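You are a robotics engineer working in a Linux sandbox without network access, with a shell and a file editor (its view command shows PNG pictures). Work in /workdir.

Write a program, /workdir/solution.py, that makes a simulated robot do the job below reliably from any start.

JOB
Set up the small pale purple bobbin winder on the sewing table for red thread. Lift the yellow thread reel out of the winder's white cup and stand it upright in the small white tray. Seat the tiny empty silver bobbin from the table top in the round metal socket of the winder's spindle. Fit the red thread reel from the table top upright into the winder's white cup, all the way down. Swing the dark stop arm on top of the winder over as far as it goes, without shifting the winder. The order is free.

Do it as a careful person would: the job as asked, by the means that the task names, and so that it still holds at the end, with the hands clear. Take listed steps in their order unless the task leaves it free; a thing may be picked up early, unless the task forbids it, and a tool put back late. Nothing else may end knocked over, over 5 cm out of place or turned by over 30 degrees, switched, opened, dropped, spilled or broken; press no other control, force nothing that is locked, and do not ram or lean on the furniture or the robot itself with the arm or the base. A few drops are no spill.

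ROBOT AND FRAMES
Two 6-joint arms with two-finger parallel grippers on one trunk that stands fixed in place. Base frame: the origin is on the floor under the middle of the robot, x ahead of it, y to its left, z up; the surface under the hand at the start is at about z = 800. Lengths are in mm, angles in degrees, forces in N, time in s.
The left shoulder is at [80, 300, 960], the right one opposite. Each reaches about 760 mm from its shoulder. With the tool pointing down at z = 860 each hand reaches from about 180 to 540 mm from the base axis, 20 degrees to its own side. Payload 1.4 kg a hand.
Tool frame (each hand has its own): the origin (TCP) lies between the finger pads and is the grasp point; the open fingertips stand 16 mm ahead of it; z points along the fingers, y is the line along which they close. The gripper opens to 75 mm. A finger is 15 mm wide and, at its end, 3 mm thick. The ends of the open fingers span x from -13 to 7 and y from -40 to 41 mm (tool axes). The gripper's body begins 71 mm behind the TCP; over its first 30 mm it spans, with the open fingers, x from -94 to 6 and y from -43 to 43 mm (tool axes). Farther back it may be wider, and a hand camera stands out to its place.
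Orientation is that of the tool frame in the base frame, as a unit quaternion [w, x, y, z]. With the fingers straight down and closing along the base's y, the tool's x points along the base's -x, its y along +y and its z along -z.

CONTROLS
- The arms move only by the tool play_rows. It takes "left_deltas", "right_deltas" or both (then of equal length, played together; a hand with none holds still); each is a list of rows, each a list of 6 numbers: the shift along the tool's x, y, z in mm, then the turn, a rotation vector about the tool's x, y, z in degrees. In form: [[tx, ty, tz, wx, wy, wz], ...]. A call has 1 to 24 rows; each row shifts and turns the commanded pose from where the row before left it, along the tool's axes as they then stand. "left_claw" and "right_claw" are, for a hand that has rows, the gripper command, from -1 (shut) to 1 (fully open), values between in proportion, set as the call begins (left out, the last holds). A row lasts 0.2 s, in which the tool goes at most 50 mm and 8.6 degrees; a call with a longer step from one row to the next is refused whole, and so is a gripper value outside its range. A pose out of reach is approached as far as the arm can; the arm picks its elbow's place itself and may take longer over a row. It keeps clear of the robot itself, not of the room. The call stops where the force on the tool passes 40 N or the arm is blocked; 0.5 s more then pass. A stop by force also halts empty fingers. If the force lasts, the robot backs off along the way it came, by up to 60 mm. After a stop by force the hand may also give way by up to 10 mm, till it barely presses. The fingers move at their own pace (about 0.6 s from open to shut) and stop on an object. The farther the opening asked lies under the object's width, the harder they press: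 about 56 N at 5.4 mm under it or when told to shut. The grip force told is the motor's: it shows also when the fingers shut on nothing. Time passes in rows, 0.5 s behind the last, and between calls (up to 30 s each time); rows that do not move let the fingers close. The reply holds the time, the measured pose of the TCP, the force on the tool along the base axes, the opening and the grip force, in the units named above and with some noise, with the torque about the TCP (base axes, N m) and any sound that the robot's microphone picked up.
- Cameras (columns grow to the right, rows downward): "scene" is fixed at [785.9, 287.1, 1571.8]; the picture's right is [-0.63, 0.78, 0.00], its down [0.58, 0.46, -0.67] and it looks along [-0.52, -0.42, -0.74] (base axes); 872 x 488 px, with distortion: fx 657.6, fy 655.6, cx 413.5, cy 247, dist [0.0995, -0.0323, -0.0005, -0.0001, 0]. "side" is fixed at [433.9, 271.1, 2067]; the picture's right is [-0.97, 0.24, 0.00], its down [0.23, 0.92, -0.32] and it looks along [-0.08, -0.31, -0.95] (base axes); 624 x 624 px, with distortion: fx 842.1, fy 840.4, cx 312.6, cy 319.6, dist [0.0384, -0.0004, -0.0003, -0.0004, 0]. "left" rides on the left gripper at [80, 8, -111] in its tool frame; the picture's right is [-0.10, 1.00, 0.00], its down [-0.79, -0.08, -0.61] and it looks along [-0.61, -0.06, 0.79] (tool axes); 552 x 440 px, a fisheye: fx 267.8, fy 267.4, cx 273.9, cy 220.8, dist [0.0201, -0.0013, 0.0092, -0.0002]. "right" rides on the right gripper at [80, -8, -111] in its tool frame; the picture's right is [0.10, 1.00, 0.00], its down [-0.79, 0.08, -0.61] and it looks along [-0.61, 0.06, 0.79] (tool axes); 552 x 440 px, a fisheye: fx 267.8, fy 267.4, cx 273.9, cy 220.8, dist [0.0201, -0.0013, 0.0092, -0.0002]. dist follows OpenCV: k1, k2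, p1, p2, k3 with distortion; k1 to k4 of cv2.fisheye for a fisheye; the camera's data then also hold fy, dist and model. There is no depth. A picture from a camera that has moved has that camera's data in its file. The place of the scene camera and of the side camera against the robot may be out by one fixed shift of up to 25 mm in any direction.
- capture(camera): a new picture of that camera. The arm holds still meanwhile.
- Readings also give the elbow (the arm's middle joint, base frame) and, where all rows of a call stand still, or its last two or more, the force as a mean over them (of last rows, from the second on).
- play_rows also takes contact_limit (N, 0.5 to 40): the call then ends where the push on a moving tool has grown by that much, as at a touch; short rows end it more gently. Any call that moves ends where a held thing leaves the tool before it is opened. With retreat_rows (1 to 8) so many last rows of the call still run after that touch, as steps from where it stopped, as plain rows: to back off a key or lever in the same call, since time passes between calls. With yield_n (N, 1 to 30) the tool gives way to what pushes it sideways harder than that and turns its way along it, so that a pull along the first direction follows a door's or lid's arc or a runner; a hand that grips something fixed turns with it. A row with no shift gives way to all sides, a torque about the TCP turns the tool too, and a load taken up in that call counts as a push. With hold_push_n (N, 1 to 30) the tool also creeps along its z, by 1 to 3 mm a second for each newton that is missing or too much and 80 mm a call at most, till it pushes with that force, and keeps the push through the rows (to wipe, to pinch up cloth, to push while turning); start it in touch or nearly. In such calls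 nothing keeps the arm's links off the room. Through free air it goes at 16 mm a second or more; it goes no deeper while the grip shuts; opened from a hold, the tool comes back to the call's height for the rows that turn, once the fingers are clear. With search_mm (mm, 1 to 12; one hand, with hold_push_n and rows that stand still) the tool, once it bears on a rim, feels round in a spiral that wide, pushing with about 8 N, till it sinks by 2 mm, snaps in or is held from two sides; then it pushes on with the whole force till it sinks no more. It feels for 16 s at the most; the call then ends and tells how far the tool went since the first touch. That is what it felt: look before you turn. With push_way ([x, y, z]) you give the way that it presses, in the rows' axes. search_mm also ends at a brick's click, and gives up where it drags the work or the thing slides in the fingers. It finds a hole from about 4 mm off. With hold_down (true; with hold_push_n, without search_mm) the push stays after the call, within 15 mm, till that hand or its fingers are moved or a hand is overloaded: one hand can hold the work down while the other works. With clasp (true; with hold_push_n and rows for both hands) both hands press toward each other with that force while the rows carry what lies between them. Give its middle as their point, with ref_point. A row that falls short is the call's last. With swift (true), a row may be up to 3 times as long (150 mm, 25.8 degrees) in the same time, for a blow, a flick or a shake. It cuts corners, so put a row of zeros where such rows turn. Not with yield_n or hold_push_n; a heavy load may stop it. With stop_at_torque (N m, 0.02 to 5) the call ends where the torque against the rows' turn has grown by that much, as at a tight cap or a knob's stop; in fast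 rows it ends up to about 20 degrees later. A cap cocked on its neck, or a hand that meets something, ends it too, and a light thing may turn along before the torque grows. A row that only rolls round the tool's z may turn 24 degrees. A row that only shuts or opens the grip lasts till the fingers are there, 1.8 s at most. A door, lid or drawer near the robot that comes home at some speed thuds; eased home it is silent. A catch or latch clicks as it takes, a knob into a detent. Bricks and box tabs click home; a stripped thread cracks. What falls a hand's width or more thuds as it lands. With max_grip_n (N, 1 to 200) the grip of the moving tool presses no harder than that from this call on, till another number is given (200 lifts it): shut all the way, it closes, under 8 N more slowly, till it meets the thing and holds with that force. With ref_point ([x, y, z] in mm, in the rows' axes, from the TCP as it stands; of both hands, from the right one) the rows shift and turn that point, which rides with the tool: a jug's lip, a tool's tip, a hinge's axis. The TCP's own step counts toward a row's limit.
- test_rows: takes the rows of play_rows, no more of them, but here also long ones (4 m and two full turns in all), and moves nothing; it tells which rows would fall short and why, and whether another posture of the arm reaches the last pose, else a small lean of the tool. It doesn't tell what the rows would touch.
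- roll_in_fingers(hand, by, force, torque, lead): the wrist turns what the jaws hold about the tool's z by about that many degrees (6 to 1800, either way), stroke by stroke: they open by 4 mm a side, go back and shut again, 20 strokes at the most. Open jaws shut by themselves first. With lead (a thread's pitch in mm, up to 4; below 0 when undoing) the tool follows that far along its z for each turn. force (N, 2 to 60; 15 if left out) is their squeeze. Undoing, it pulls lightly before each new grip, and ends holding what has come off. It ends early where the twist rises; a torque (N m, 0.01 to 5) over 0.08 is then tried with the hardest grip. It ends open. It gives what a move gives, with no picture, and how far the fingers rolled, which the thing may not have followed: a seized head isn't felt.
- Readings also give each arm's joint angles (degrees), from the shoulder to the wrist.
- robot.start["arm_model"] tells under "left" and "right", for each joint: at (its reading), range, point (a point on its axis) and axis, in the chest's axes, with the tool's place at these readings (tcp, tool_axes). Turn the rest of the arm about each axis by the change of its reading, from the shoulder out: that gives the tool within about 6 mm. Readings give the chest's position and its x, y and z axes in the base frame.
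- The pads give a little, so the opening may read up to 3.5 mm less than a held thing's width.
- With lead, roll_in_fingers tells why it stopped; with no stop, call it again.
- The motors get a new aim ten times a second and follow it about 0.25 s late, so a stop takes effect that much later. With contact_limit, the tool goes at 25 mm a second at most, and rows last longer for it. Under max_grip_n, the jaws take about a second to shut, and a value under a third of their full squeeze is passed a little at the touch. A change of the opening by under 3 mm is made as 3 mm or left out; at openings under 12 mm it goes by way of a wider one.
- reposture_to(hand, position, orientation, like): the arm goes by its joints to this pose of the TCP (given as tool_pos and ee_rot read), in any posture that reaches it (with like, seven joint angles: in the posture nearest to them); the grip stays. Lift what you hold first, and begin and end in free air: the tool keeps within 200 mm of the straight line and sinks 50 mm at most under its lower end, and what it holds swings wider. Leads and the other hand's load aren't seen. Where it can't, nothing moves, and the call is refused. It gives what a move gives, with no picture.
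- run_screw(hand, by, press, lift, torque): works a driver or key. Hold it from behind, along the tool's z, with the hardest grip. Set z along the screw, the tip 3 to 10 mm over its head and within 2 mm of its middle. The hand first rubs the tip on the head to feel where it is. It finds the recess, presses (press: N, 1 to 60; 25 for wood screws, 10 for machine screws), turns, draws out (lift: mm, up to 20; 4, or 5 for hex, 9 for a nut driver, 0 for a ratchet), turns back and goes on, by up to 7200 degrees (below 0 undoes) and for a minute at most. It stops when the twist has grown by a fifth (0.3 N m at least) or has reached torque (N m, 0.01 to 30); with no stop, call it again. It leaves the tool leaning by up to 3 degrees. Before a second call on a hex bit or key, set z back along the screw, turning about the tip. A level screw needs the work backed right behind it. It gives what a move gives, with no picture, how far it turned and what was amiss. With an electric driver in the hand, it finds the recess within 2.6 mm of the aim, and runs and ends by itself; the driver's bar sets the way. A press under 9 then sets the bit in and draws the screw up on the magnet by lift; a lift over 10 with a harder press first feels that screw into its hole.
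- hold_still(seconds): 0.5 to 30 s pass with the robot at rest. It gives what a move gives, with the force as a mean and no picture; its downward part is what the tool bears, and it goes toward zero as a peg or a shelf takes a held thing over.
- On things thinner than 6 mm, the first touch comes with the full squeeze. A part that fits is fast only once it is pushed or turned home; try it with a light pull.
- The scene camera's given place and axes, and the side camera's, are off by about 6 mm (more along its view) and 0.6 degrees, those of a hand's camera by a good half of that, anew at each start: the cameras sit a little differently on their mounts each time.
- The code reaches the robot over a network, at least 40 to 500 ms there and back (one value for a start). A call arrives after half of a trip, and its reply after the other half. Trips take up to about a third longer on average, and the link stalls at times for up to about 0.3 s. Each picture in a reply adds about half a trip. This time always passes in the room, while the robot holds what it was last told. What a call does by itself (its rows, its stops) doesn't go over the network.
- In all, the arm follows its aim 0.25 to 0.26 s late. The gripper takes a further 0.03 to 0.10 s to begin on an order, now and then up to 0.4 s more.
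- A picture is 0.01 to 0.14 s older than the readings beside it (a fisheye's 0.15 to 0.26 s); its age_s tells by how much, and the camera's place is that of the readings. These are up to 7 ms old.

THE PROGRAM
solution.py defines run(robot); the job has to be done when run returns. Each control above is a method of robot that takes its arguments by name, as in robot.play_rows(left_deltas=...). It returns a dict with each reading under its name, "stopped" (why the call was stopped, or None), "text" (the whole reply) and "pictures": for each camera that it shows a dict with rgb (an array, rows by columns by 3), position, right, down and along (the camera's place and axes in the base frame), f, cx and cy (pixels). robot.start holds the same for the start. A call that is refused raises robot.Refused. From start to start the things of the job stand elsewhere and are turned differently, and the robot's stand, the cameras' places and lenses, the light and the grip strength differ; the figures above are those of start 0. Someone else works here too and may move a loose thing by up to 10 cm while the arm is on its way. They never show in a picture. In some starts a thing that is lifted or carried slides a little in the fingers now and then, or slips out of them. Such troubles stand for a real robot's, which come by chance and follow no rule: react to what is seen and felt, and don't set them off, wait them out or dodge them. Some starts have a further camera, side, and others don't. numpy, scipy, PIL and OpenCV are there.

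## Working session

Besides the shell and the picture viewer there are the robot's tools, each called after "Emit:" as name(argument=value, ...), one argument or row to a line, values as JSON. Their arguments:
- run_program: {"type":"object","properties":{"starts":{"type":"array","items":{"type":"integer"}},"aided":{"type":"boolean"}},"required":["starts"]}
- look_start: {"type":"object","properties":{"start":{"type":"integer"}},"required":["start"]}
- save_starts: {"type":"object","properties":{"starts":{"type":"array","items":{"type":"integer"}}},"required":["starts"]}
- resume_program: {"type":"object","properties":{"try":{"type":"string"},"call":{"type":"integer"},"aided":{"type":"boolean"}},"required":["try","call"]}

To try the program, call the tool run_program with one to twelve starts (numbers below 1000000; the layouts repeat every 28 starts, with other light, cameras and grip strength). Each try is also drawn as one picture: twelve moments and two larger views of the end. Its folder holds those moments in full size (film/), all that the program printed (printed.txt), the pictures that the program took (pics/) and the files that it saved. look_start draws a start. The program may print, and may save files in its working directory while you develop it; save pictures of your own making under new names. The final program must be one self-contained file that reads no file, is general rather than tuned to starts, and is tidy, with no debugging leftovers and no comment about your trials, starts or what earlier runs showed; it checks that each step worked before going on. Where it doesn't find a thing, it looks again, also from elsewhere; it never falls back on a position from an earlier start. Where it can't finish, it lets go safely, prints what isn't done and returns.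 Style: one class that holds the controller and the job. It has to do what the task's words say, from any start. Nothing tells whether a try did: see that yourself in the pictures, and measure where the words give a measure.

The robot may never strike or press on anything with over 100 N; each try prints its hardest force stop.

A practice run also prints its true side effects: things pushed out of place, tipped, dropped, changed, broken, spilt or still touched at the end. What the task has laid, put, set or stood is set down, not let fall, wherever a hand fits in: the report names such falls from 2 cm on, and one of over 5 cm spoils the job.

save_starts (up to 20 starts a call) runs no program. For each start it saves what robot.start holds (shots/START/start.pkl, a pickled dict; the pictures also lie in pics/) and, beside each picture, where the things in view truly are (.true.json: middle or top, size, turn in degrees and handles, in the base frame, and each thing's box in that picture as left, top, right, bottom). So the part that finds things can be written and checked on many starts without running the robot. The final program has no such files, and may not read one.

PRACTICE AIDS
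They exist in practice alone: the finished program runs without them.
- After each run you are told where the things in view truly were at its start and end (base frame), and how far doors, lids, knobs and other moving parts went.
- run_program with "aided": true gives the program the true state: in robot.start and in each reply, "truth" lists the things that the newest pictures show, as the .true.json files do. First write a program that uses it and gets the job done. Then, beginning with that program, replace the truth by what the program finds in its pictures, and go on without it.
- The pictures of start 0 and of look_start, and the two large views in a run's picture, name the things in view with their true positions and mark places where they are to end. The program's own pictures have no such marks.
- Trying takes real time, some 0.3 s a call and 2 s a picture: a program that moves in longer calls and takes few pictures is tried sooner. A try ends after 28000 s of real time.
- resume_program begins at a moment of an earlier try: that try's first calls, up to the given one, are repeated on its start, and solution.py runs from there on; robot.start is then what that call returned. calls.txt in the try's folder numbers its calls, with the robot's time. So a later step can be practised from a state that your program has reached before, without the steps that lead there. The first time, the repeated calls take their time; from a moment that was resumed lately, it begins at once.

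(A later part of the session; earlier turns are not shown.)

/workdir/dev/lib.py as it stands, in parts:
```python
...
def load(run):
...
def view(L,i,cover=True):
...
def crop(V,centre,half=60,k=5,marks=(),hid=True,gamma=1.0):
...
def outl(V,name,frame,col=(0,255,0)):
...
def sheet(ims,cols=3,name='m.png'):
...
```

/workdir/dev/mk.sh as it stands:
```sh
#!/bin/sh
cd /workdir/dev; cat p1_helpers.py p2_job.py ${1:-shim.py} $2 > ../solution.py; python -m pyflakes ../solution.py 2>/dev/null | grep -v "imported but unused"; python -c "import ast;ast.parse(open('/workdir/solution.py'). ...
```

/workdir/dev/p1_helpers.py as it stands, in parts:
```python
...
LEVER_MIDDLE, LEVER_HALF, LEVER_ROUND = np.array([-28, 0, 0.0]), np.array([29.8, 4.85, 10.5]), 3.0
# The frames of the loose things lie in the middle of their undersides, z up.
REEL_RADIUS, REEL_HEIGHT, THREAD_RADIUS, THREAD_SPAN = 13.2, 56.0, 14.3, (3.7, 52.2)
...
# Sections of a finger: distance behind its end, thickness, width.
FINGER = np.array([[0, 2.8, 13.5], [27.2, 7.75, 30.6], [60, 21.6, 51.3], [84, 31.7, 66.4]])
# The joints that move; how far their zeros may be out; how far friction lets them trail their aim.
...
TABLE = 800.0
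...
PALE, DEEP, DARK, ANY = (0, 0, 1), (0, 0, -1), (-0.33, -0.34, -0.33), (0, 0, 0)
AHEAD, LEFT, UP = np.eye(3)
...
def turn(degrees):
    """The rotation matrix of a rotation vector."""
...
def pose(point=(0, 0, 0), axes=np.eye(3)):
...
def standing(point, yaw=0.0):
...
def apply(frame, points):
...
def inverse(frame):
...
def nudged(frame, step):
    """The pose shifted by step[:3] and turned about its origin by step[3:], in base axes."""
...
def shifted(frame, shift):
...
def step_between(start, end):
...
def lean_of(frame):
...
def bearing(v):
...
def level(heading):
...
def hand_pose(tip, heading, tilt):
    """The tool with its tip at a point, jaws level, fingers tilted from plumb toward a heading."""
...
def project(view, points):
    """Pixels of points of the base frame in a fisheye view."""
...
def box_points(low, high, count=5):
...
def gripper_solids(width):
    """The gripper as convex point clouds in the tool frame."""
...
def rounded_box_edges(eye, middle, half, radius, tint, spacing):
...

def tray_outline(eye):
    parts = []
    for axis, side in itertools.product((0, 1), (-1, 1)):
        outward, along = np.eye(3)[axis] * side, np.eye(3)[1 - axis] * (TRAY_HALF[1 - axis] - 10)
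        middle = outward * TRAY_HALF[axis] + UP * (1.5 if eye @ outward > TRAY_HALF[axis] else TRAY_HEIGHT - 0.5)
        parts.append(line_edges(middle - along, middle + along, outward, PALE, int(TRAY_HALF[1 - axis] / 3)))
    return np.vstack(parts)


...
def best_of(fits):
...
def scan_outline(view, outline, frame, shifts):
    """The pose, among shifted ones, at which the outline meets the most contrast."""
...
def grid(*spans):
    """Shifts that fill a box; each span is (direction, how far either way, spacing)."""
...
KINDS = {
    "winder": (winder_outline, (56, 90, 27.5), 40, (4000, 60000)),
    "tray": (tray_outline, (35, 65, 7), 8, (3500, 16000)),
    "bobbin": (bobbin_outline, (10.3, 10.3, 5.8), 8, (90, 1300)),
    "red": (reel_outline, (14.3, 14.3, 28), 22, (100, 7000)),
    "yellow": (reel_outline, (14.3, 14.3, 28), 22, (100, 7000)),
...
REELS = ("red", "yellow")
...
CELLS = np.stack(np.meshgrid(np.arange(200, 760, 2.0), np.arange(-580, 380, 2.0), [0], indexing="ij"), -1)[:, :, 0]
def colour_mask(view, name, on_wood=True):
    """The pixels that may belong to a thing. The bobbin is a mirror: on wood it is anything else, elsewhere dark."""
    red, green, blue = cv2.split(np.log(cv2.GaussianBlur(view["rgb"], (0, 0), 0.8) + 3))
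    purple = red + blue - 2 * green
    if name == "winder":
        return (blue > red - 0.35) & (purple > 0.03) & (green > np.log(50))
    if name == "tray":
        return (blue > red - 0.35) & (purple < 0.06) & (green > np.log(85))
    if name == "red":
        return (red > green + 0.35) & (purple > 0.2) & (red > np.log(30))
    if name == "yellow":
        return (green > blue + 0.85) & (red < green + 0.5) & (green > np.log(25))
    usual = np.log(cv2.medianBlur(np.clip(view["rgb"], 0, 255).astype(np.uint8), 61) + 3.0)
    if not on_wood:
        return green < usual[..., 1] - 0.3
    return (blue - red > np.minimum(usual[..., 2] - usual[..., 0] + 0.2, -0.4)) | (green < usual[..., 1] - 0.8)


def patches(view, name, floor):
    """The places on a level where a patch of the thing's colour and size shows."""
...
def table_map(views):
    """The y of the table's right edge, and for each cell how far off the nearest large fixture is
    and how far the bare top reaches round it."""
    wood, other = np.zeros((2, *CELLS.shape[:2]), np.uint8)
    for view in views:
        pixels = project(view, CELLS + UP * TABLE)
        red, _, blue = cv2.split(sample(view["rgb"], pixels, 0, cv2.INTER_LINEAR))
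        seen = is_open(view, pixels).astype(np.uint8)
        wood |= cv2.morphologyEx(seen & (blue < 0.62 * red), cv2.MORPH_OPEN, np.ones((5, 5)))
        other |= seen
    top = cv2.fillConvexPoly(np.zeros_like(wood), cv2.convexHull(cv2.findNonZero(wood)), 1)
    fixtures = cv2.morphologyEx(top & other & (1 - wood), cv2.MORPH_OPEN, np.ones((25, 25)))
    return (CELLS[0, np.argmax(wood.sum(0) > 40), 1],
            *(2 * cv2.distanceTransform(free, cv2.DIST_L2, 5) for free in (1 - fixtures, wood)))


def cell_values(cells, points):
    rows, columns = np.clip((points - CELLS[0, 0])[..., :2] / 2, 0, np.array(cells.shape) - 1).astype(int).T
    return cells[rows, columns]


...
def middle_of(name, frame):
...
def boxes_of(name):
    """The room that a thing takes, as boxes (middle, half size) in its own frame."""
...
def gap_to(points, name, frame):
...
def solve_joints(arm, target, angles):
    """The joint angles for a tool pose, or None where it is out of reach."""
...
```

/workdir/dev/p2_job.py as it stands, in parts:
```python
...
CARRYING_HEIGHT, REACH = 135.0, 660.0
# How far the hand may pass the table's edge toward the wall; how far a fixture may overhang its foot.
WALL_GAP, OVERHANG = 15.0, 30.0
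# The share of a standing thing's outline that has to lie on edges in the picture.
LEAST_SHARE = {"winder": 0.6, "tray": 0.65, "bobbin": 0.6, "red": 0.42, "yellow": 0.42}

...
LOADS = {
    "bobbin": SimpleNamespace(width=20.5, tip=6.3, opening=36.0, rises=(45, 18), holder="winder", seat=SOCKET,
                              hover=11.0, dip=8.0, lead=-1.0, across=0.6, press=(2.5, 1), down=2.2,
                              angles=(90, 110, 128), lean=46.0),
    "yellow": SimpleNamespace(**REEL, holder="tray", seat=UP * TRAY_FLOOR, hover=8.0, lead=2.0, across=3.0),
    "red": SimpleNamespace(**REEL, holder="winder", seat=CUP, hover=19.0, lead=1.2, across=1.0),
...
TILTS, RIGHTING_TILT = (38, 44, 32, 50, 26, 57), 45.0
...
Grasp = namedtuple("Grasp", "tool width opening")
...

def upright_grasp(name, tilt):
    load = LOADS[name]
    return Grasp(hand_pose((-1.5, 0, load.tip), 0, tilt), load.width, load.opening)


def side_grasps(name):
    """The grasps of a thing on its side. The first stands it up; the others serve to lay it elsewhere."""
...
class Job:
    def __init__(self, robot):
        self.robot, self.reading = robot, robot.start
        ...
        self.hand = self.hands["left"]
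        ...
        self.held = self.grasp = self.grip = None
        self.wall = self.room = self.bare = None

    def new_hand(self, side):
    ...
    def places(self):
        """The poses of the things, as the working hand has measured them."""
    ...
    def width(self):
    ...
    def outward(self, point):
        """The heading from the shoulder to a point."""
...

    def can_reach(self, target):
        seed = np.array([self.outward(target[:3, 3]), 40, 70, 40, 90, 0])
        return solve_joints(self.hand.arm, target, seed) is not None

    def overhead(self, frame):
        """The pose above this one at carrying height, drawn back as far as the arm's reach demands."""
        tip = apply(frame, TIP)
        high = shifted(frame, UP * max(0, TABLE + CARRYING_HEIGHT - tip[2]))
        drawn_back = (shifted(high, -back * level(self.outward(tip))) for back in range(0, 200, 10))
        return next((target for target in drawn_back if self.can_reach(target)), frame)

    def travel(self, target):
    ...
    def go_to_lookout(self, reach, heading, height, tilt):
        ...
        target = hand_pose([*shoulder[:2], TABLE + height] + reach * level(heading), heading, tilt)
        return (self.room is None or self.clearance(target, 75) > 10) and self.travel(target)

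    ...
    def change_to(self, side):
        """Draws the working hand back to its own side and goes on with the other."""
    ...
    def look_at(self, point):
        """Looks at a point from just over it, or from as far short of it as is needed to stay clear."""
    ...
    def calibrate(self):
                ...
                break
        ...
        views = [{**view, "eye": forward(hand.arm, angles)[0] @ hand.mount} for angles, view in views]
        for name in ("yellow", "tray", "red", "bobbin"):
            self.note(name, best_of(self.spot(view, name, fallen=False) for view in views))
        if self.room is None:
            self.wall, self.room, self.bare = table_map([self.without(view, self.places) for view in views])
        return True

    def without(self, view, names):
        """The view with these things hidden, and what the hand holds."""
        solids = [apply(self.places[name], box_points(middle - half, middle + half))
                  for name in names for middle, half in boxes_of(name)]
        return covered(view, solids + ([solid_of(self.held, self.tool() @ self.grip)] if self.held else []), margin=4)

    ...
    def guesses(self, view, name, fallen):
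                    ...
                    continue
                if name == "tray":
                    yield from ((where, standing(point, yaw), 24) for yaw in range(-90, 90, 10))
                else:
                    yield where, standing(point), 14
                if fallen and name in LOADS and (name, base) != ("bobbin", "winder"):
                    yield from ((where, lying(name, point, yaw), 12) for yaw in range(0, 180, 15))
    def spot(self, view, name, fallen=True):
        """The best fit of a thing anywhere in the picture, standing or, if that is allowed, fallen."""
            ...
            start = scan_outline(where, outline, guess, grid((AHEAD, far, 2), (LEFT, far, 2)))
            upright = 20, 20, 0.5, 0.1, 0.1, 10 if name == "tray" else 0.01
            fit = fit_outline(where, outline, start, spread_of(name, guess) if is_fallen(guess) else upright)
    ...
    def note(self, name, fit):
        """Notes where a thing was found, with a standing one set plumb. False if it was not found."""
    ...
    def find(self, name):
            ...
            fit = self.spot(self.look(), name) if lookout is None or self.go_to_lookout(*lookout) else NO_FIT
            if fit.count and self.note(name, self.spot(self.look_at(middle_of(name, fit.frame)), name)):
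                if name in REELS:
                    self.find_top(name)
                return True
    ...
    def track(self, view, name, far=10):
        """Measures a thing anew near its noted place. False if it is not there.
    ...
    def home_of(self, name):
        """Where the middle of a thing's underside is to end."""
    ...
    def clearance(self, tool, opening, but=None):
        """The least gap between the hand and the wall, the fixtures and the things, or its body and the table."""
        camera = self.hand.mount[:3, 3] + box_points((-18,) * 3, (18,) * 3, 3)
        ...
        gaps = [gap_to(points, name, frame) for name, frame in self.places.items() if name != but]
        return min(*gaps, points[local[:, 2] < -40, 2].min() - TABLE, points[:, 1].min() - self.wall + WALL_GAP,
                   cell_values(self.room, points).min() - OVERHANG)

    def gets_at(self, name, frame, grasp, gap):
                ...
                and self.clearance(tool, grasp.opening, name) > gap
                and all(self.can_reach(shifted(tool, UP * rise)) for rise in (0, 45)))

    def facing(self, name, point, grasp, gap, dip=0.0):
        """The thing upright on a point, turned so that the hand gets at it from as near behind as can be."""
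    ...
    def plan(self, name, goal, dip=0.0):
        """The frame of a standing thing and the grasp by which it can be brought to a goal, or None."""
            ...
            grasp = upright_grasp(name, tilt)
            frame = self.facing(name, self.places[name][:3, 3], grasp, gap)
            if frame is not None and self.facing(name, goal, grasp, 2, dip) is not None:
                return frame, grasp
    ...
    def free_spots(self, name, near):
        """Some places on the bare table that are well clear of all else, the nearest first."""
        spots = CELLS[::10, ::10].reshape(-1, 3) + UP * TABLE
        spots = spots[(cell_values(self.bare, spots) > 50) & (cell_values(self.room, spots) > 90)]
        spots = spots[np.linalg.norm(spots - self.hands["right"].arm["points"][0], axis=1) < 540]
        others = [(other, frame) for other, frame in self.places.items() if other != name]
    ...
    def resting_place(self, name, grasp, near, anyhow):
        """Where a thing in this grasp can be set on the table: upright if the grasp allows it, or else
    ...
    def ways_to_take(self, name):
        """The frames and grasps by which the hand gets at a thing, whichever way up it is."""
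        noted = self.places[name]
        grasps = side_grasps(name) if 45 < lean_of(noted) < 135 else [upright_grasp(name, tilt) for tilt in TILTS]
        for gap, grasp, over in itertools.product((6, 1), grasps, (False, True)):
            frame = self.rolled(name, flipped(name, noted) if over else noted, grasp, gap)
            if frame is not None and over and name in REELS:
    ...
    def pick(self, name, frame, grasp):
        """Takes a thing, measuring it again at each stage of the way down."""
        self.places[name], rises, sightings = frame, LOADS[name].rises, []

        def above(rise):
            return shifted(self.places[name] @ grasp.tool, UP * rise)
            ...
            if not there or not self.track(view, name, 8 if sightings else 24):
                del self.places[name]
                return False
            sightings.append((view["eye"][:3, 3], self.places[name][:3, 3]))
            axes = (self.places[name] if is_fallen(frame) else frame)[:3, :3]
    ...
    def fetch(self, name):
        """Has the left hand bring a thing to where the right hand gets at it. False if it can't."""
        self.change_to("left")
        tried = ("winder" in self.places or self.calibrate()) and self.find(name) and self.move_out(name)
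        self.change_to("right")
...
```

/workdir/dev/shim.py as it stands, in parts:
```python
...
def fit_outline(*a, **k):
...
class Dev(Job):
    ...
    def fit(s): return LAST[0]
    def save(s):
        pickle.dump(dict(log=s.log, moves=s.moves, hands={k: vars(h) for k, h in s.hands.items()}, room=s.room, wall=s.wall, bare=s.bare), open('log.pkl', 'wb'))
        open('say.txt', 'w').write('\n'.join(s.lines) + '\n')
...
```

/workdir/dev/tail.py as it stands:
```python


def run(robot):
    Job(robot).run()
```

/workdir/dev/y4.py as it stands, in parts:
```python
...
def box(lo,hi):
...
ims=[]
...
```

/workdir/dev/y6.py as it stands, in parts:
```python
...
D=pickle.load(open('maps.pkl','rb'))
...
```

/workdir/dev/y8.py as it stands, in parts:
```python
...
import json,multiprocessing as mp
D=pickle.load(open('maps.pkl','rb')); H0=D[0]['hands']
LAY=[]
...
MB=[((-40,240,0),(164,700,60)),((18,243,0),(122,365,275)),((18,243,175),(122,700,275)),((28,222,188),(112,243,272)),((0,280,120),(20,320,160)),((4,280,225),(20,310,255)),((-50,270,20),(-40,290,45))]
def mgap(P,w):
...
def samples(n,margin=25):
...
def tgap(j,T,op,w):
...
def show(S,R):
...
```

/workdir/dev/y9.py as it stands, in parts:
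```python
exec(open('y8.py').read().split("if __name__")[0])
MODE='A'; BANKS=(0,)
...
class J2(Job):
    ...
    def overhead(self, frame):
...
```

View /workdir/dev/m.png

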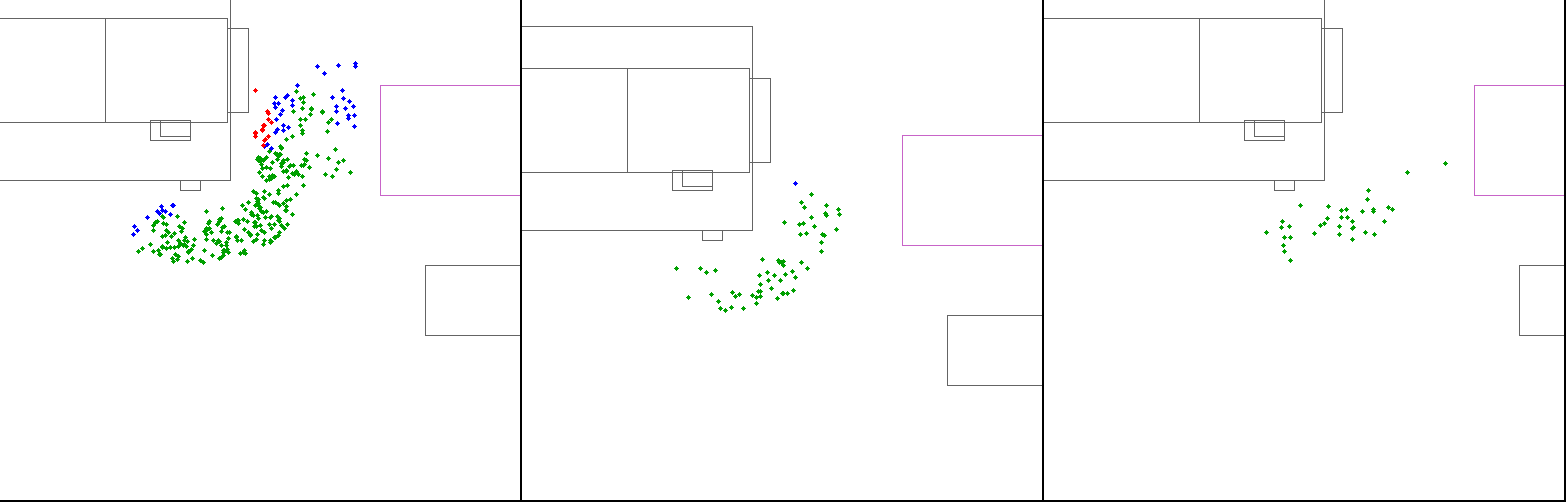

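```bash
cd /workdir/dev
cat > y10.py <<'E'
exec(open('y6.py').read().split("if __name__")[0])
BM,BH,BR=np.array([105,190,33.]),np.array([100,230,27.]),10.
def machine_outline(eye):
    rows=rounded_box_edges(eye,BM,BH,BR,PALE,5.0)
    return rows[(rows[:,8]<-0.2)&(rows[:,1]<220)]
KINDS['machine']=(machine_outline,(1,1,1),32,(100,2500))
_cm=colour_mask
def colour_mask(v,n,w=True): return _cm(v,'red' if n=='machine' else n,w)
R=[];ims=[]
for d in D:
    W=d['places']['winder']; T0=W@standing((-45,280,0))
    for i in range(len(d['log'])):
        V=view(d,i)[0]; ps=[apply(inverse(T0),p) for p in patches(V,'machine',TABLE)]
        ps=[p for p in ps if np.hypot(*p[:2])<60]
        g=standing(apply(T0,ps[0])) if ps else T0
        st=scan_outline(V,machine_outline,g,grid((AHEAD,24,2),(LEFT,24,2)))
        f=fit_outline(V,machine_outline,st,(20,20,0.5,0.1,0.1,10))
        e=step_between(np.eye(4),inverse(T0)@f.frame) if f.count else np.full(6,np.nan)
        R.append([i,len(ps),*(ps[0][:2] if ps else (np.nan,)*2),*e[[0,1,2,5]],f.share,f.count,f.distance])
        if d is D[3] and f.count: ims.append(crop(V,apply(T0,(30,0,20)),90,3,[outl(V,machine_outline,f.frame)]))
R=np.array(R)
for i in range(5):
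    r=R[R[:,0]==i]; print(i,'patch',(r[:,1]>0).mean()); print(np.nanpercentile(r[:,2:],[0,50,100],axis=0).round(2))
sheet(ims,3)
E
python y10.py 2>&1 | grep -v Warn
```

```text
0 patch 1.0
[[ -9.51 -20.17  -9.67 -17.61  -0.    -0.57   0.86  49.   570.58]
 [ -3.    -8.1   -3.53  -7.25   0.     0.13   0.93  76.5  615.82]
 [  0.35  -2.91   0.27  -2.6    0.01   0.73   0.98  84.   634.78]]
1 patch 1.0
[[ -3.72  -6.82  -3.27  -6.09  -0.    -0.09   0.88  62.   509.09]
 [ -1.59  -1.81  -1.92  -1.6    0.     0.13   0.95  70.   550.2 ]
 [  0.37   1.09  -0.63   0.28   0.     0.39   0.98  80.   564.15]]
2 patch 0.9333333333333333
[[ -5.54  -8.16  -1.52  -0.93  -0.    -0.25   0.86  53.   454.17]
 [  0.11   1.29   0.02   0.9    0.    -0.03   0.92  63.   493.44]
 [  2.08   5.2    1.69   2.8    0.     0.26   0.96  72.   508.27]]
3 patch 1.0
[[ -0.54   0.27  -0.37   0.43  -0.    -0.42   0.87  43.   421.25]
 [  1.61   3.22   1.46   2.54   0.    -0.13   0.96  64.   453.34]
 [  5.21   8.26   3.92   5.74   0.     0.1    1.    73.   466.31]]
4 patch 1.0
[[  2.57   3.99   1.     1.76   0.    -0.73   0.72  62.   398.81]
 [  4.48   8.06   3.6    5.47   0.    -0.41   0.86  73.   447.5 ]
 [  7.28  12.58   5.67  11.57   0.01  -0.15   0.95  81.   463.81]]
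```

View /workdir/dev/m.png

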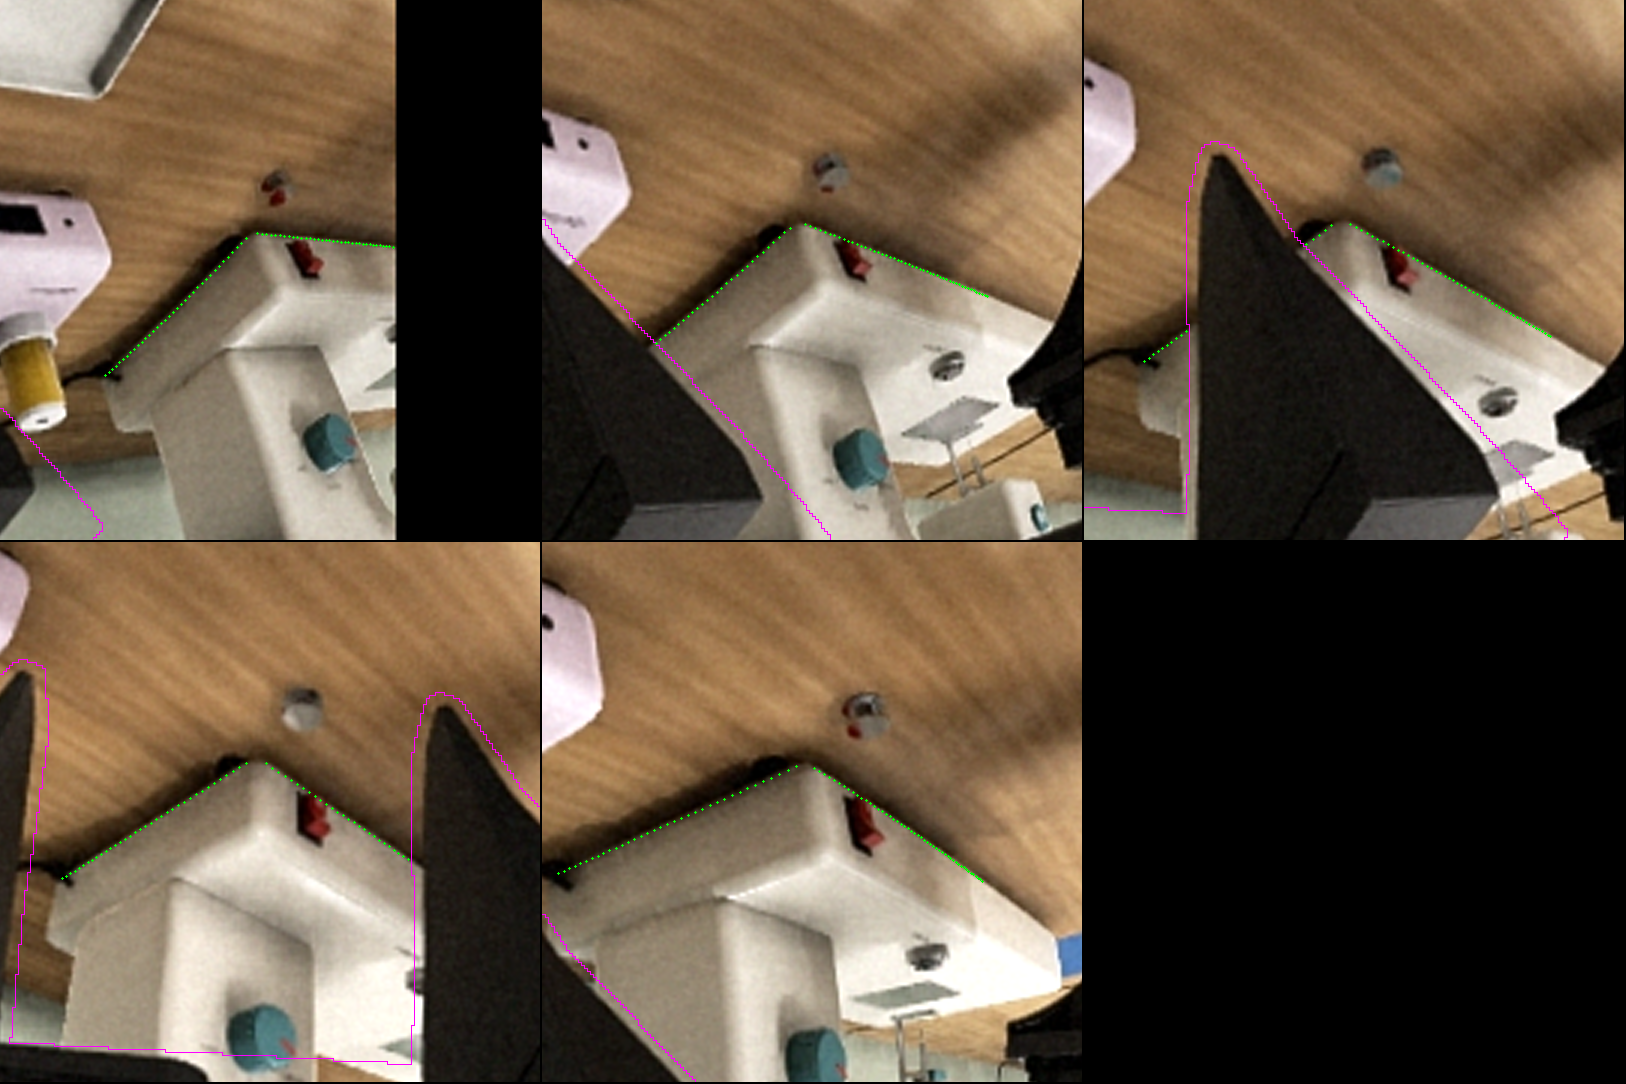

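```bash
cd /workdir/dev; cat > y11.py <<'E'
src=open('y10.py').read(); exec(src.split("R=[];ims")[0].replace("D=pickle","#"))
exec("def box"+open('y4.py').read().split("def box")[1].split("ims=[]")[0])
L=load('032'); ims=[]
BX=[((5,-40,0),(205,420,60)),((63,-37,60),(167,420,275)),((45,-5,115),(63,45,260)),((73,-58,188),(157,-37,272))]
for i in (23,9,10,12,18,28):
    V,T,l=view(L,i); T0=L['hands'][l['side']]['places']['winder']@standing((-45,280,0))
    st=scan_outline(V,machine_outline,T0,grid((AHEAD,24,2),(LEFT,24,2))); f=fit_outline(V,machine_outline,st,(20,20,0.5,0.1,0.1,10))
    print(i,step_between(T0,f.frame),f.share,f.count); W=f.frame
    m=[(project(V,apply(W,box(*b))),c) for b,c in zip(BX,[(0,255,0),(0,0,255),(0,255,255),(255,0,0)])]
    c=project(V,apply(W,(90,0,130))); c=np.clip(c,130,[420,310])
    ims.append(crop(V,c,130,2,m,hid=False,gamma=0.8))
sheet(ims,3)
E
python y11.py
```

```text
23 [ 1.66  6.86  0.    0.01 -0.01 -0.06] 0.9418604651162791 81
9 [-2.31 13.98  0.   -0.    0.    0.37] 0.96 48
10 [-3.19 -1.73  0.   -0.03  0.01  0.18] 0.9206349206349206 58
12 [-2.31 -0.05  0.   -0.   -0.    0.43] 0.94 47
18 [-1.49  9.2  -0.   -0.01  0.02  0.42] 0.9193548387096774 57
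28 [ 1.24  1.93  0.   -0.    0.    0.47] 0.9574468085106383 45
```

View /workdir/dev/m.png

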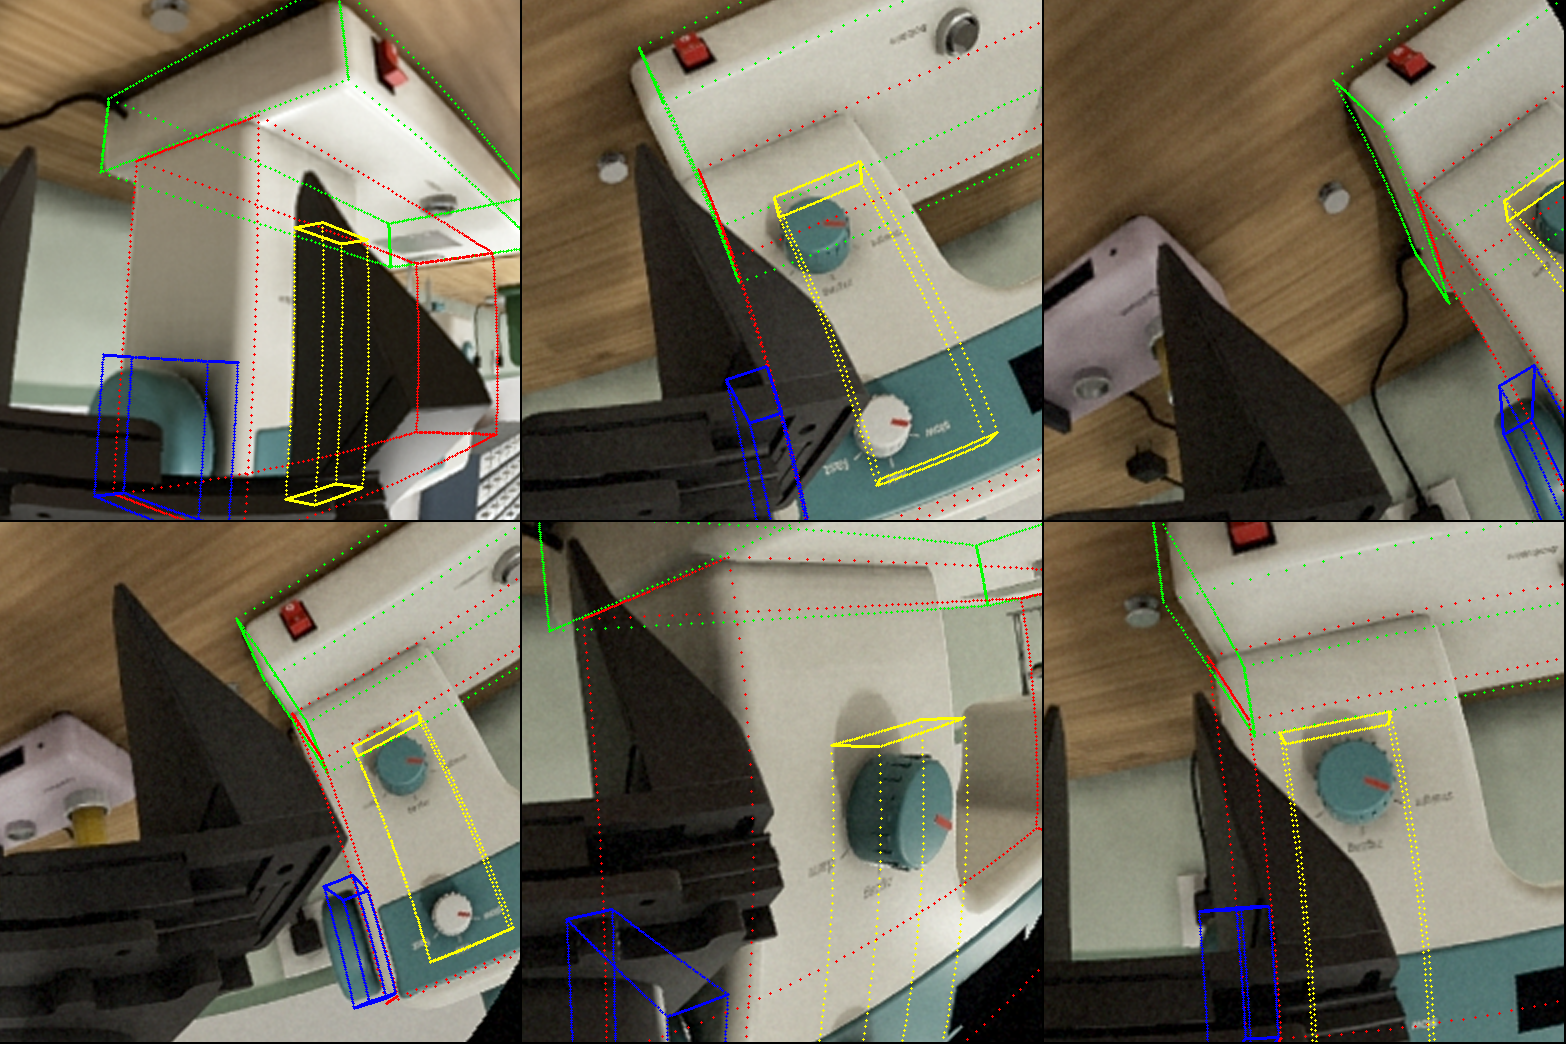

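```bash
cd /workdir/dev; python - <<'E'
def sub(path,pairs):
    s=open(path).read()
    for a,b in pairs:
        assert s.count(a)==1,(s.count(a),a)
        s=s.replace(a,b)
    open(path,'w').write(s)
sub('p1_helpers.py',[
('''# The frames of the loose things lie''','''# The sewing machine's frame lies on the table under its red switch. Its room is given as boxes
# (middle, half size), with some to spare: base, switch, column with head, dials and handwheel.
BASE_MIDDLE, BASE_HALF, BASE_ROUND = np.array([105, 190, 33.0]), np.array([100, 230, 27.0]), 10.0
MACHINE_BOXES = [(BASE_MIDDLE, BASE_HALF + 4), ((0, 0, 33), (10, 14, 20)), ((115, 190, 155), (56, 232, 155)),
                 ((55, 20, 188), (14, 30, 76)), ((115, -50, 230), (44, 20, 44))]
# The frames of the loose things lie'''),
('[84, 31.7, 66.4]','[84, 31.7, 98]'),
('''def tray_outline(eye):''','''def machine_outline(eye):
    """The base's edges round its corner next to the switch."""
    rows = rounded_box_edges(eye, BASE_MIDDLE, BASE_HALF, BASE_ROUND, PALE, 5.0)
    return rows[(rows[:, 6:8].min(1) < -0.2) & (rows[:, 1] < BASE_MIDDLE[1])]


def tray_outline(eye):'''),
('''    "tray": (tray_outline,''','''    "machine": (machine_outline, BASE_HALF, 32, (100, 2500)),
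    "tray": (tray_outline,'''),
('''    if name == "red":
        return (red >''','''    if name in ("red", "machine"):
        return (red >'''),
('''    """The y of the table's right edge, and for each cell how far off the nearest large fixture is
    and how far the bare top reaches round it."""
    wood, other = np.zeros((2, *CELLS.shape[:2]), np.uint8)
''','''    """The y of the table's right edge, and for each cell how far the bare top reaches round it."""
    wood = np.zeros(CELLS.shape[:2], np.uint8)
'''),
('''        other |= seen
    top = cv2.fillConvexPoly(np.zeros_like(wood), cv2.convexHull(cv2.findNonZero(wood)), 1)
    fixtures = cv2.morphologyEx(top & other & (1 - wood), cv2.MORPH_OPEN, np.ones((25, 25)))
    return (CELLS[0, np.argmax(wood.sum(0) > 40), 1],
            *(2 * cv2.distanceTransform(free, cv2.DIST_L2, 5) for free in (1 - fixtures, wood)))


def cell_values(cells, points):
    rows, columns = np.clip((points - CELLS[0, 0])[..., :2] / 2, 0, np.array(cells.shape) - 1).astype(int).T
    return cells[rows, columns]
''','''    return CELLS[0, np.argmax(wood.sum(0) > 40), 1], 2 * cv2.distanceTransform(wood, cv2.DIST_L2, 5)
'''),
('''    if name == "tray":
        return [(np.zeros(3)''','''    if name == "machine":
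        return MACHINE_BOXES
    if name == "tray":
        return [(np.zeros(3)'''),
])
sub('p2_job.py',[
('''# How far the hand may pass the table's edge toward the wall; how far a fixture may overhang its foot.
WALL_GAP, OVERHANG = 15.0, 30.0''','''# How far the hand may pass the table's edge toward the wall.
WALL_GAP = 15.0'''),
('"winder": 0.6, "tray": 0.65,','"winder": 0.6, "machine": 0.65, "tray": 0.65,'),
('''        self.wall = self.room = self.bare = None
''','''        self.wall = self.bare = None
        self.margins = dict.fromkeys(LOADS, 0)
'''),
('''    def can_reach(self, target):
        seed = np.array([self.outward(target[:3, 3]), 40, 70, 40, 90, 0])
        return solve_joints(self.hand.arm, target, seed) is not None
''','''    def can_reach(self, target, opening):
        """Whether the arm gets to a tool pose, and the hand is clear of the sewing machine there."""
        seed, machine = np.array([self.outward(target[:3, 3]), 40, 70, 40, 90, 0]), self.places.get("machine")
        return solve_joints(self.hand.arm, target, seed) is not None and (
            machine is None or gap_to(apply(target, np.vstack(gripper_solids(opening))), "machine", machine) > 1)
'''),
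('''drawn back as far as the arm's reach demands."""''','''drawn back as far as is needed to get there."""'''),
('''        drawn_back = (shifted(high, -back * level(self.outward(tip))) for back in range(0, 200, 10))
        return next((target for target in drawn_back if self.can_reach(target)), frame)
''','''        ways = level(self.outward(tip)), AHEAD
        drawn_back = (shifted(high, -back * way) for back in range(0, 200, 10) for way in ways)
        return next((target for target in drawn_back if self.can_reach(target, self.width())), frame)
'''),
('return (self.room is None or','return (self.wall is None or'),
('("yellow", "tray", "red", "bobbin")','("yellow", "tray", "red", "bobbin", "machine")'),
('''        if self.room is None:
            self.wall, self.room, self.bare = table_map([self.without(view, self.places) for view in views])''',
'''        if self.wall is None:
            self.wall, self.bare = table_map([self.without(view, self.places) for view in views])'''),
('''        """The view with these things hidden, and what the hand holds."""
        solids = [apply(self.places[name], box_points(middle - half, middle + half))
                  for name in names for middle, half in boxes_of(name)]''',
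'''        """The view with these things hidden, and what the hand holds. The machine stands behind all else."""
        solids = [apply(self.places[name], box_points(middle - half, middle + half))
                  for name in names if name != "machine" for middle, half in boxes_of(name)]'''),
('''                if name == "tray":
                    yield from ((where, standing(point, yaw), 24) for yaw in range(-90, 90, 10))
                else:
                    yield where, standing(point), 14
''','''                if name in LOADS:
                    yield where, standing(point), 14
                else:
                    yield from ((where, standing(point, yaw), 24) for yaw in range(-90, 90, 10))
'''),
('10 if name == "tray" else 0.01','0.01 if name in LOADS else 10'),
('''            if fit.count and self.note(name, self.spot(self.look_at(middle_of(name, fit.frame)), name)):
                if name in REELS:
''','''            view = self.look_at(middle_of(name, fit.frame)) if fit.count else None
            if view and self.note(name, self.spot(view, name)):
                if "machine" in self.places:
                    self.track(view, "machine")
                if name in REELS:
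'''),
('''between the hand and the wall, the fixtures and the things, or''','''between the hand and the wall and the things, or'''),
('''points[:, 1].min() - self.wall + WALL_GAP,
                   cell_values(self.room, points).min() - OVERHANG)''','''points[:, 1].min() - self.wall + WALL_GAP)'''),
('self.can_reach(shifted(tool, UP * rise)) for','self.can_reach(shifted(tool, UP * rise), grasp.opening) for'),
('''            frame = self.facing(name, self.places[name][:3, 3], grasp, gap)
''','''            frame = self.facing(name, self.places[name][:3, 3], grasp, gap + self.margins[name])
'''),
('''        spots = CELLS[::10, ::10].reshape(-1, 3) + UP * TABLE
        spots = spots[(cell_values(self.bare, spots) > 50) & (cell_values(self.room, spots) > 90)]
''','''        spots = CELLS[::10, ::10][self.bare[::10, ::10] > 50] + UP * TABLE
'''),
('''if over else noted, grasp, gap)''','''if over else noted, grasp, gap + self.margins[name])'''),
('''        """Takes a thing, measuring it again at each stage of the way down."""''',
'''        """Takes a thing, measuring it again at each stage of the way down.

        If the hand is held up on the way, it keeps a wider margin to all else the next time.
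        """'''),
('''                del self.places[name]
                return False
            sightings''','''                self.margins[name] += 0 if there else 3
                del self.places[name]
                return False
            sightings'''),
('''        self.change_to("left")
        tried =''','''        if "machine" not in self.places:
            return False
        self.hands["left"].places.setdefault("machine", self.places["machine"])
        self.change_to("left")
        tried ='''),
])
sub('shim.py',[("room=s.room, ","")])
E
./mk.sh tail.py; python chk.py ../solution.py; grep -n "room" p2_job.py
cat > y12.py <<'E'
exec(open('lib.py').read())
import time
D=pickle.load(open('maps.pkl','rb'))
def test(L,idx,places,side):
    j=Job.__new__(Job); j.held=None; j.hands={k:SimpleNamespace(**h) for k,h in L['hands'].items()}; j.hand=j.hands[side]; j.hand.places=dict(places)
    T0=places['winder']@standing((-45,280,0)); t=time.time()
    F=[j.spot(view(L,i)[0],'machine',False) for i in idx]
    return [np.r_[step_between(T0,f.frame)[[0,1,5]],f.share,f.count,f.distance] if f.count else np.full(6,np.nan) for f in F+[best_of(F)]],time.time()-t
R=[test(d,range(5),d['places'],'right') for d in D[::2]]; print(np.mean([r[1] for r in R])); R=np.array([r[0] for r in R])
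for i in range(6): print(i,np.isnan(R[:,i,0]).sum(),'\n',np.nanpercentile(R[:,i],[0,50,100],axis=0))
for p in ['/workdir/runs/032_start111/log.pkl']+sorted(glob.glob('/workdir/runs/018*/log.pkl'))[:2]:
    L=load(p); idx=[i for i,l in enumerate(L['log']) if l['side']=='left' and l['gain'] is not None][:14]
    if not idx: continue
    pl=next(L['log'][i]['places'] for i in idx if L['log'][i]['places'])
    print(p); print(np.array(test(L,idx,pl,'left')[0]))
E
python y12.py
```

```text
unused top {'run'}
unused local adjust_camera {'eye'}
unused methods {'__init__'}
unknown self attrs set()
long []
1.6794208685557048
0 0 
 [[ -9.63 -17.08  -0.31   0.85  56.   570.63]
 [ -3.27  -6.81   0.08   0.92  75.5  608.38]
 [  0.25  -2.4    0.76   0.97  82.   635.18]]
1 0 
 [[ -3.29  -6.06  -0.06   0.88  56.   509.09]
 [ -1.91  -1.72   0.12   0.95  65.   543.29]
 [ -0.53   0.32   0.35   0.97  76.   563.5 ]]
2 1 
 [[ -1.54  -0.67  -0.25   0.83  55.   454.38]
 [ -0.05   0.65  -0.03   0.91  63.   488.93]
 [  0.85   2.33   0.27   0.95  69.   505.55]]
3 0 
 [[ -0.1    0.36  -0.48   0.85  48.   421.25]
 [  1.31   2.71  -0.17   0.96  65.   441.79]
 [  3.88   5.81   0.1    1.    73.   464.55]]
4 2 
 [[  2.33   1.47  -0.69   0.67  58.   398.77]
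 [  3.37   4.92  -0.4    0.85  68.   445.28]
 [  5.69  10.35  -0.14   0.95  80.   459.49]]
5 0 
 [[ -1.7   -2.2   -0.61   0.8   58.   398.77]
 [  1.19   1.72  -0.19   0.93  69.   457.52]
 [  4.72   6.83   0.21   1.    80.   549.66]]
/workdir/runs/032_start111/log.pkl
[[   nan    nan    nan    nan    nan    nan]
 [ -2.73   3.24  -0.01   0.72  62.   355.7 ]
 [ -2.49   1.79   0.35   0.95  54.   340.79]
 [ -3.13  -1.79   0.25   0.93  64.   371.73]
 [  0.55   5.88   0.32   0.87  58.   243.06]
 [ -2.54  -0.03   0.28   0.84  68.   409.25]
 [ -2.1   -2.67   0.11   0.88  51.   377.54]
 [   nan    nan    nan    nan    nan    nan]
 [   nan    nan    nan    nan    nan    nan]
 [   nan    nan    nan    nan    nan    nan]
 [   nan    nan    nan    nan    nan    nan]
 [ -1.61   8.99   0.39   0.87  59.   164.53]
 [   nan    nan    nan    nan    nan    nan]
 [   nan    nan    nan    nan    nan    nan]
 [ -1.61   8.99   0.39   0.87  59.   164.53]]
/workdir/runs/018_start29/log.pkl
[[   nan    nan    nan    nan    nan    nan]
 [ -1.98   2.1    0.04   0.73  63.   367.26]
 [ -2.26   0.86   0.2    0.8   66.   353.67]
 [ -3.88  -1.3    0.42   0.96  65.   384.36]
 [  0.46   2.79   0.47   0.76  59.   255.16]
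 [   nan    nan    nan    nan    nan    nan]
 [   nan    nan    nan    nan    nan    nan]
 [   nan    nan    nan    nan    nan    nan]
 [   nan    nan    nan    nan    nan    nan]
 [   nan    nan    nan    nan    nan    nan]
 [ -4.86  -0.46   0.15   1.    57.   224.72]
 [ -4.86  -0.46   0.15   1.    57.   224.72]]
/workdir/runs/018_start7/log.pkl
[[   nan    nan    nan    nan    nan    nan]
 [ -0.43  -1.48  -0.05   0.92  58.   350.39]
 [ -0.97   2.21  -0.07   0.8   69.   377.46]
 [ -0.71  -2.55  -0.05   0.98  52.   339.28]
 [   nan    nan    nan    nan    nan    nan]
 [ -0.85   4.54   0.29   0.71  32.   205.36]
 [ -1.74   0.91   0.2    0.85  33.   190.98]
 [   nan    nan    nan    nan    nan    nan]
 [   nan    nan    nan    nan    nan    nan]
 [ -0.84   4.1    0.14   0.91  39.   194.29]
 [   nan    nan    nan    nan    nan    nan]
 [ -0.84   4.1    0.14   0.91  39.   194.29]]
```

```bash
cd /workdir/dev; sed -i 's/return (self.wall is None or self.clearance(target, 75) > 10)/return (self.wall is None or self.clearance(target, 75) > 20)/' p2_job.py; cat > y13.py <<'E'
exec(open('y8.py').read().split("if __name__")[0])
MB[3]=((28,214,188),(112,243,272))
def true_solids(width):
    S=gripper_solids(width)+[(80,0,-111)+box_points((-18,)*3,(18,)*3,3)]
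    return np.vstack(S+[box_points((-94,s*(width/2+20),-68),(4,s*(width/2+32),-58),12) for s in(-1,1)]+[box_points((-94,-43,-101),(6,43,-68),16)])
_job=job
def job(w,b,r,side):
    j=_job(w,b,r,side); j.margins=dict.fromkeys(LOADS,0); j.reading={'left_width':36,'right_width':36}
    for h in j.hands.values(): h.places['machine']=standing(w+[-45,280,0])
    return j
def path_gap(j,a,b,w,op=36):
    P=true_solids(op); return min(mgap(apply(nudged(a,s*step_between(a,b)),P),w) for s in np.linspace(0,1,9))
def one(a):
    w,b,r=a
    for k,side in enumerate(('right','left')):
        j=job(w,b,r,side); j.places['bobbin']=standing(b,j.outward(b))
        p=j.plan('bobbin',j.home_of('bobbin'),8.0) if k==0 else next((q for q in j.ways_to_take('bobbin') if j.resting_place('bobbin',q[1],b,False) is not None),None)
        if p:
            T=p[0]@p[1].tool; o=j.overhead(shifted(T,UP*45)); h=j.outward(b)
            look=next(f for f in (j.overhead(hand_pose(b-back*level(h),h,36)) for back in range(0,300,30)) if j.clearance(f,75)>10)
            return k,min(tgap(j,T,36,w),path_gap(j,look,o,w)),180-lean_of(p[1].tool),o[2,3],*b[:2]-w[:2]+[580,-90],bearing(T[:3,2]),tgap(j,T,36,w),o[0,3]-T[0,3]
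    return 2,99,0,999,*b[:2]-w[:2]+[580,-90],0,0,0
if __name__=='__main__':
    S=[s for s in samples(6000) if mgap(s[1][None],s[0])<75 or s[1][0]-s[0][0]>-40]
    S=S[::3]+[(LAY[27][0],np.array([621+dx,108+dy,800.]),LAY[27][2]) for dx,dy in((0,0),(3,3),(-3,3),(0,6))]
    with mp.Pool() as P: R=np.array(P.map(one,S,5))
    print([(R[:,0]==k).sum() for k in range(3)],'hit',(R[:,1]<4).sum(),(R[:,1]<10).sum(),R[:,3].min()); print(R[(R[:,1]<7)|(R[:,0]==2)].round(0)); print(R[-4:].round(0))
    show(S,R)
E
time OMP_NUM_THREADS=1 python y13.py
```

```text
[np.int64(413), np.int64(29), np.int64(8)] hit 3 20 948.3487795274606
[[  2.  99.   0. 999. 623. 105.   0.   0.   0.]
 [  0.   6.  50. 948. 587. 124.  47.   6. -16.]
 [  1.   0.  44. 949. 653.  63. -10.   4. -10.]
 [  0.   6.  50. 948. 583. 124.  47.   6.  -8.]
 [  2.  99.   0. 999. 586. 125.   0.   0.   0.]
 [  0.   6.  50. 948. 623.  94.  27.   6. -25.]
 [  0.   1.  50. 948. 628.  83.  26.   1. -17.]
 [  2.  99.   0. 999. 630. 124.   0.   0.   0.]
 [  0.   5.  50. 948. 624.  92.  27.   5. -25.]
 [  1.   7.  44. 949. 655.  42. -23.   9.  -9.]
 [  1.   0.  38. 950. 646.  56. -11.   4. -28.]
 [  2.  99.   0. 999. 634.  82.   0.   0.   0.]
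 [  2.  99.   0. 999. 621. 108.   0.   0.   0.]
 [  2.  99.   0. 999. 624. 111.   0.   0.   0.]
 [  2.  99.   0. 999. 618. 111.   0.   0.   0.]
 [  2.  99.   0. 999. 621. 114.   0.   0.   0.]]
[[  2.  99.   0. 999. 621. 108.   0.   0.   0.]
 [  2.  99.   0. 999. 624. 111.   0.   0.   0.]
 [  2.  99.   0. 999. 618. 111.   0.   0.   0.]
 [  2.  99.   0. 999. 621. 114.   0.   0.   0.]]
right 0.9177777777777778 left 0.06444444444444444 none 0.017777777777777778 true gap<4 0.006666666666666667 <10 0.044444444444444446
real	1m1.099s
user	1m55.724s
sys	0m0.376s
```

```bash
cd /workdir/dev; cat > sub.py <<'E'
def sub(path,pairs):
    s=open(path).read()
    for a,b in pairs:
        assert s.count(a)==1,(s.count(a),a)
        s=s.replace(a,b)
    open(path,'w').write(s)
E
python - <<'E'
from sub import sub
sub('p2_job.py',[
('''def upright_grasp(name, tilt):
    load = LOADS[name]
    return Grasp(hand_pose((-1.5, 0, load.tip), 0, tilt), load.width, load.opening)
''','''def upright_grasp(name, tilt, bank=0):
    """The grasp of a standing thing. Banked to one side, the hand gets nearer to something tall."""
    load = LOADS[name]
    tool = pose((-1.5, 0, load.tip), turn(AHEAD * bank)) @ hand_pose(np.zeros(3), 0, tilt)
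    return Grasp(tool, load.width, load.opening)
'''),
('''        grasps = side_grasps(name) if 45 < lean_of(noted) < 135 else [upright_grasp(name, tilt) for tilt in TILTS]
''','''        grasps = side_grasps(name) if 45 < lean_of(noted) < 135 else [
            upright_grasp(name, tilt, bank) for bank in (0, 10, -10) for tilt in TILTS]
'''),
])
E
time OMP_NUM_THREADS=1 python y13.py
```

```text
[np.int64(413), np.int64(31), np.int64(6)] hit 4 22 948.1459815718938
[[  2.  99.   0. 999. 623. 105.   0.   0.   0.]
 [  0.   6.  50. 948. 587. 124.  47.   6. -16.]
 [  1.   0.  44. 949. 653.  63. -10.   4. -10.]
 [  0.   6.  50. 948. 583. 124.  47.   6.  -8.]
 [  1.   5.  51. 948. 586. 125.  28.   5.   0.]
 [  0.   6.  50. 948. 623.  94.  27.   6. -25.]
 [  0.   1.  50. 948. 628.  83.  26.   1. -17.]
 [  2.  99.   0. 999. 630. 124.   0.   0.   0.]
 [  0.   5.  50. 948. 624.  92.  27.   5. -25.]
 [  1.   7.  44. 949. 655.  42. -23.   9.  -9.]
 [  1.   0.  38. 950. 646.  56. -11.   4. -28.]
 [  1.   0.  39. 950. 634.  82.  -8.   0. -10.]
 [  2.  99.   0. 999. 621. 108.   0.   0.   0.]
 [  2.  99.   0. 999. 624. 111.   0.   0.   0.]
 [  2.  99.   0. 999. 618. 111.   0.   0.   0.]
 [  2.  99.   0. 999. 621. 114.   0.   0.   0.]]
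[[  2.  99.   0. 999. 621. 108.   0.   0.   0.]
 [  2.  99.   0. 999. 624. 111.   0.   0.   0.]
 [  2.  99.   0. 999. 618. 111.   0.   0.   0.]
 [  2.  99.   0. 999. 621. 114.   0.   0.   0.]]
right 0.9177777777777778 left 0.06888888888888889 none 0.013333333333333334 true gap<4 0.008888888888888889 <10 0.04888888888888889
real	1m5.971s
user	2m2.064s
sys	0m0.432s
```

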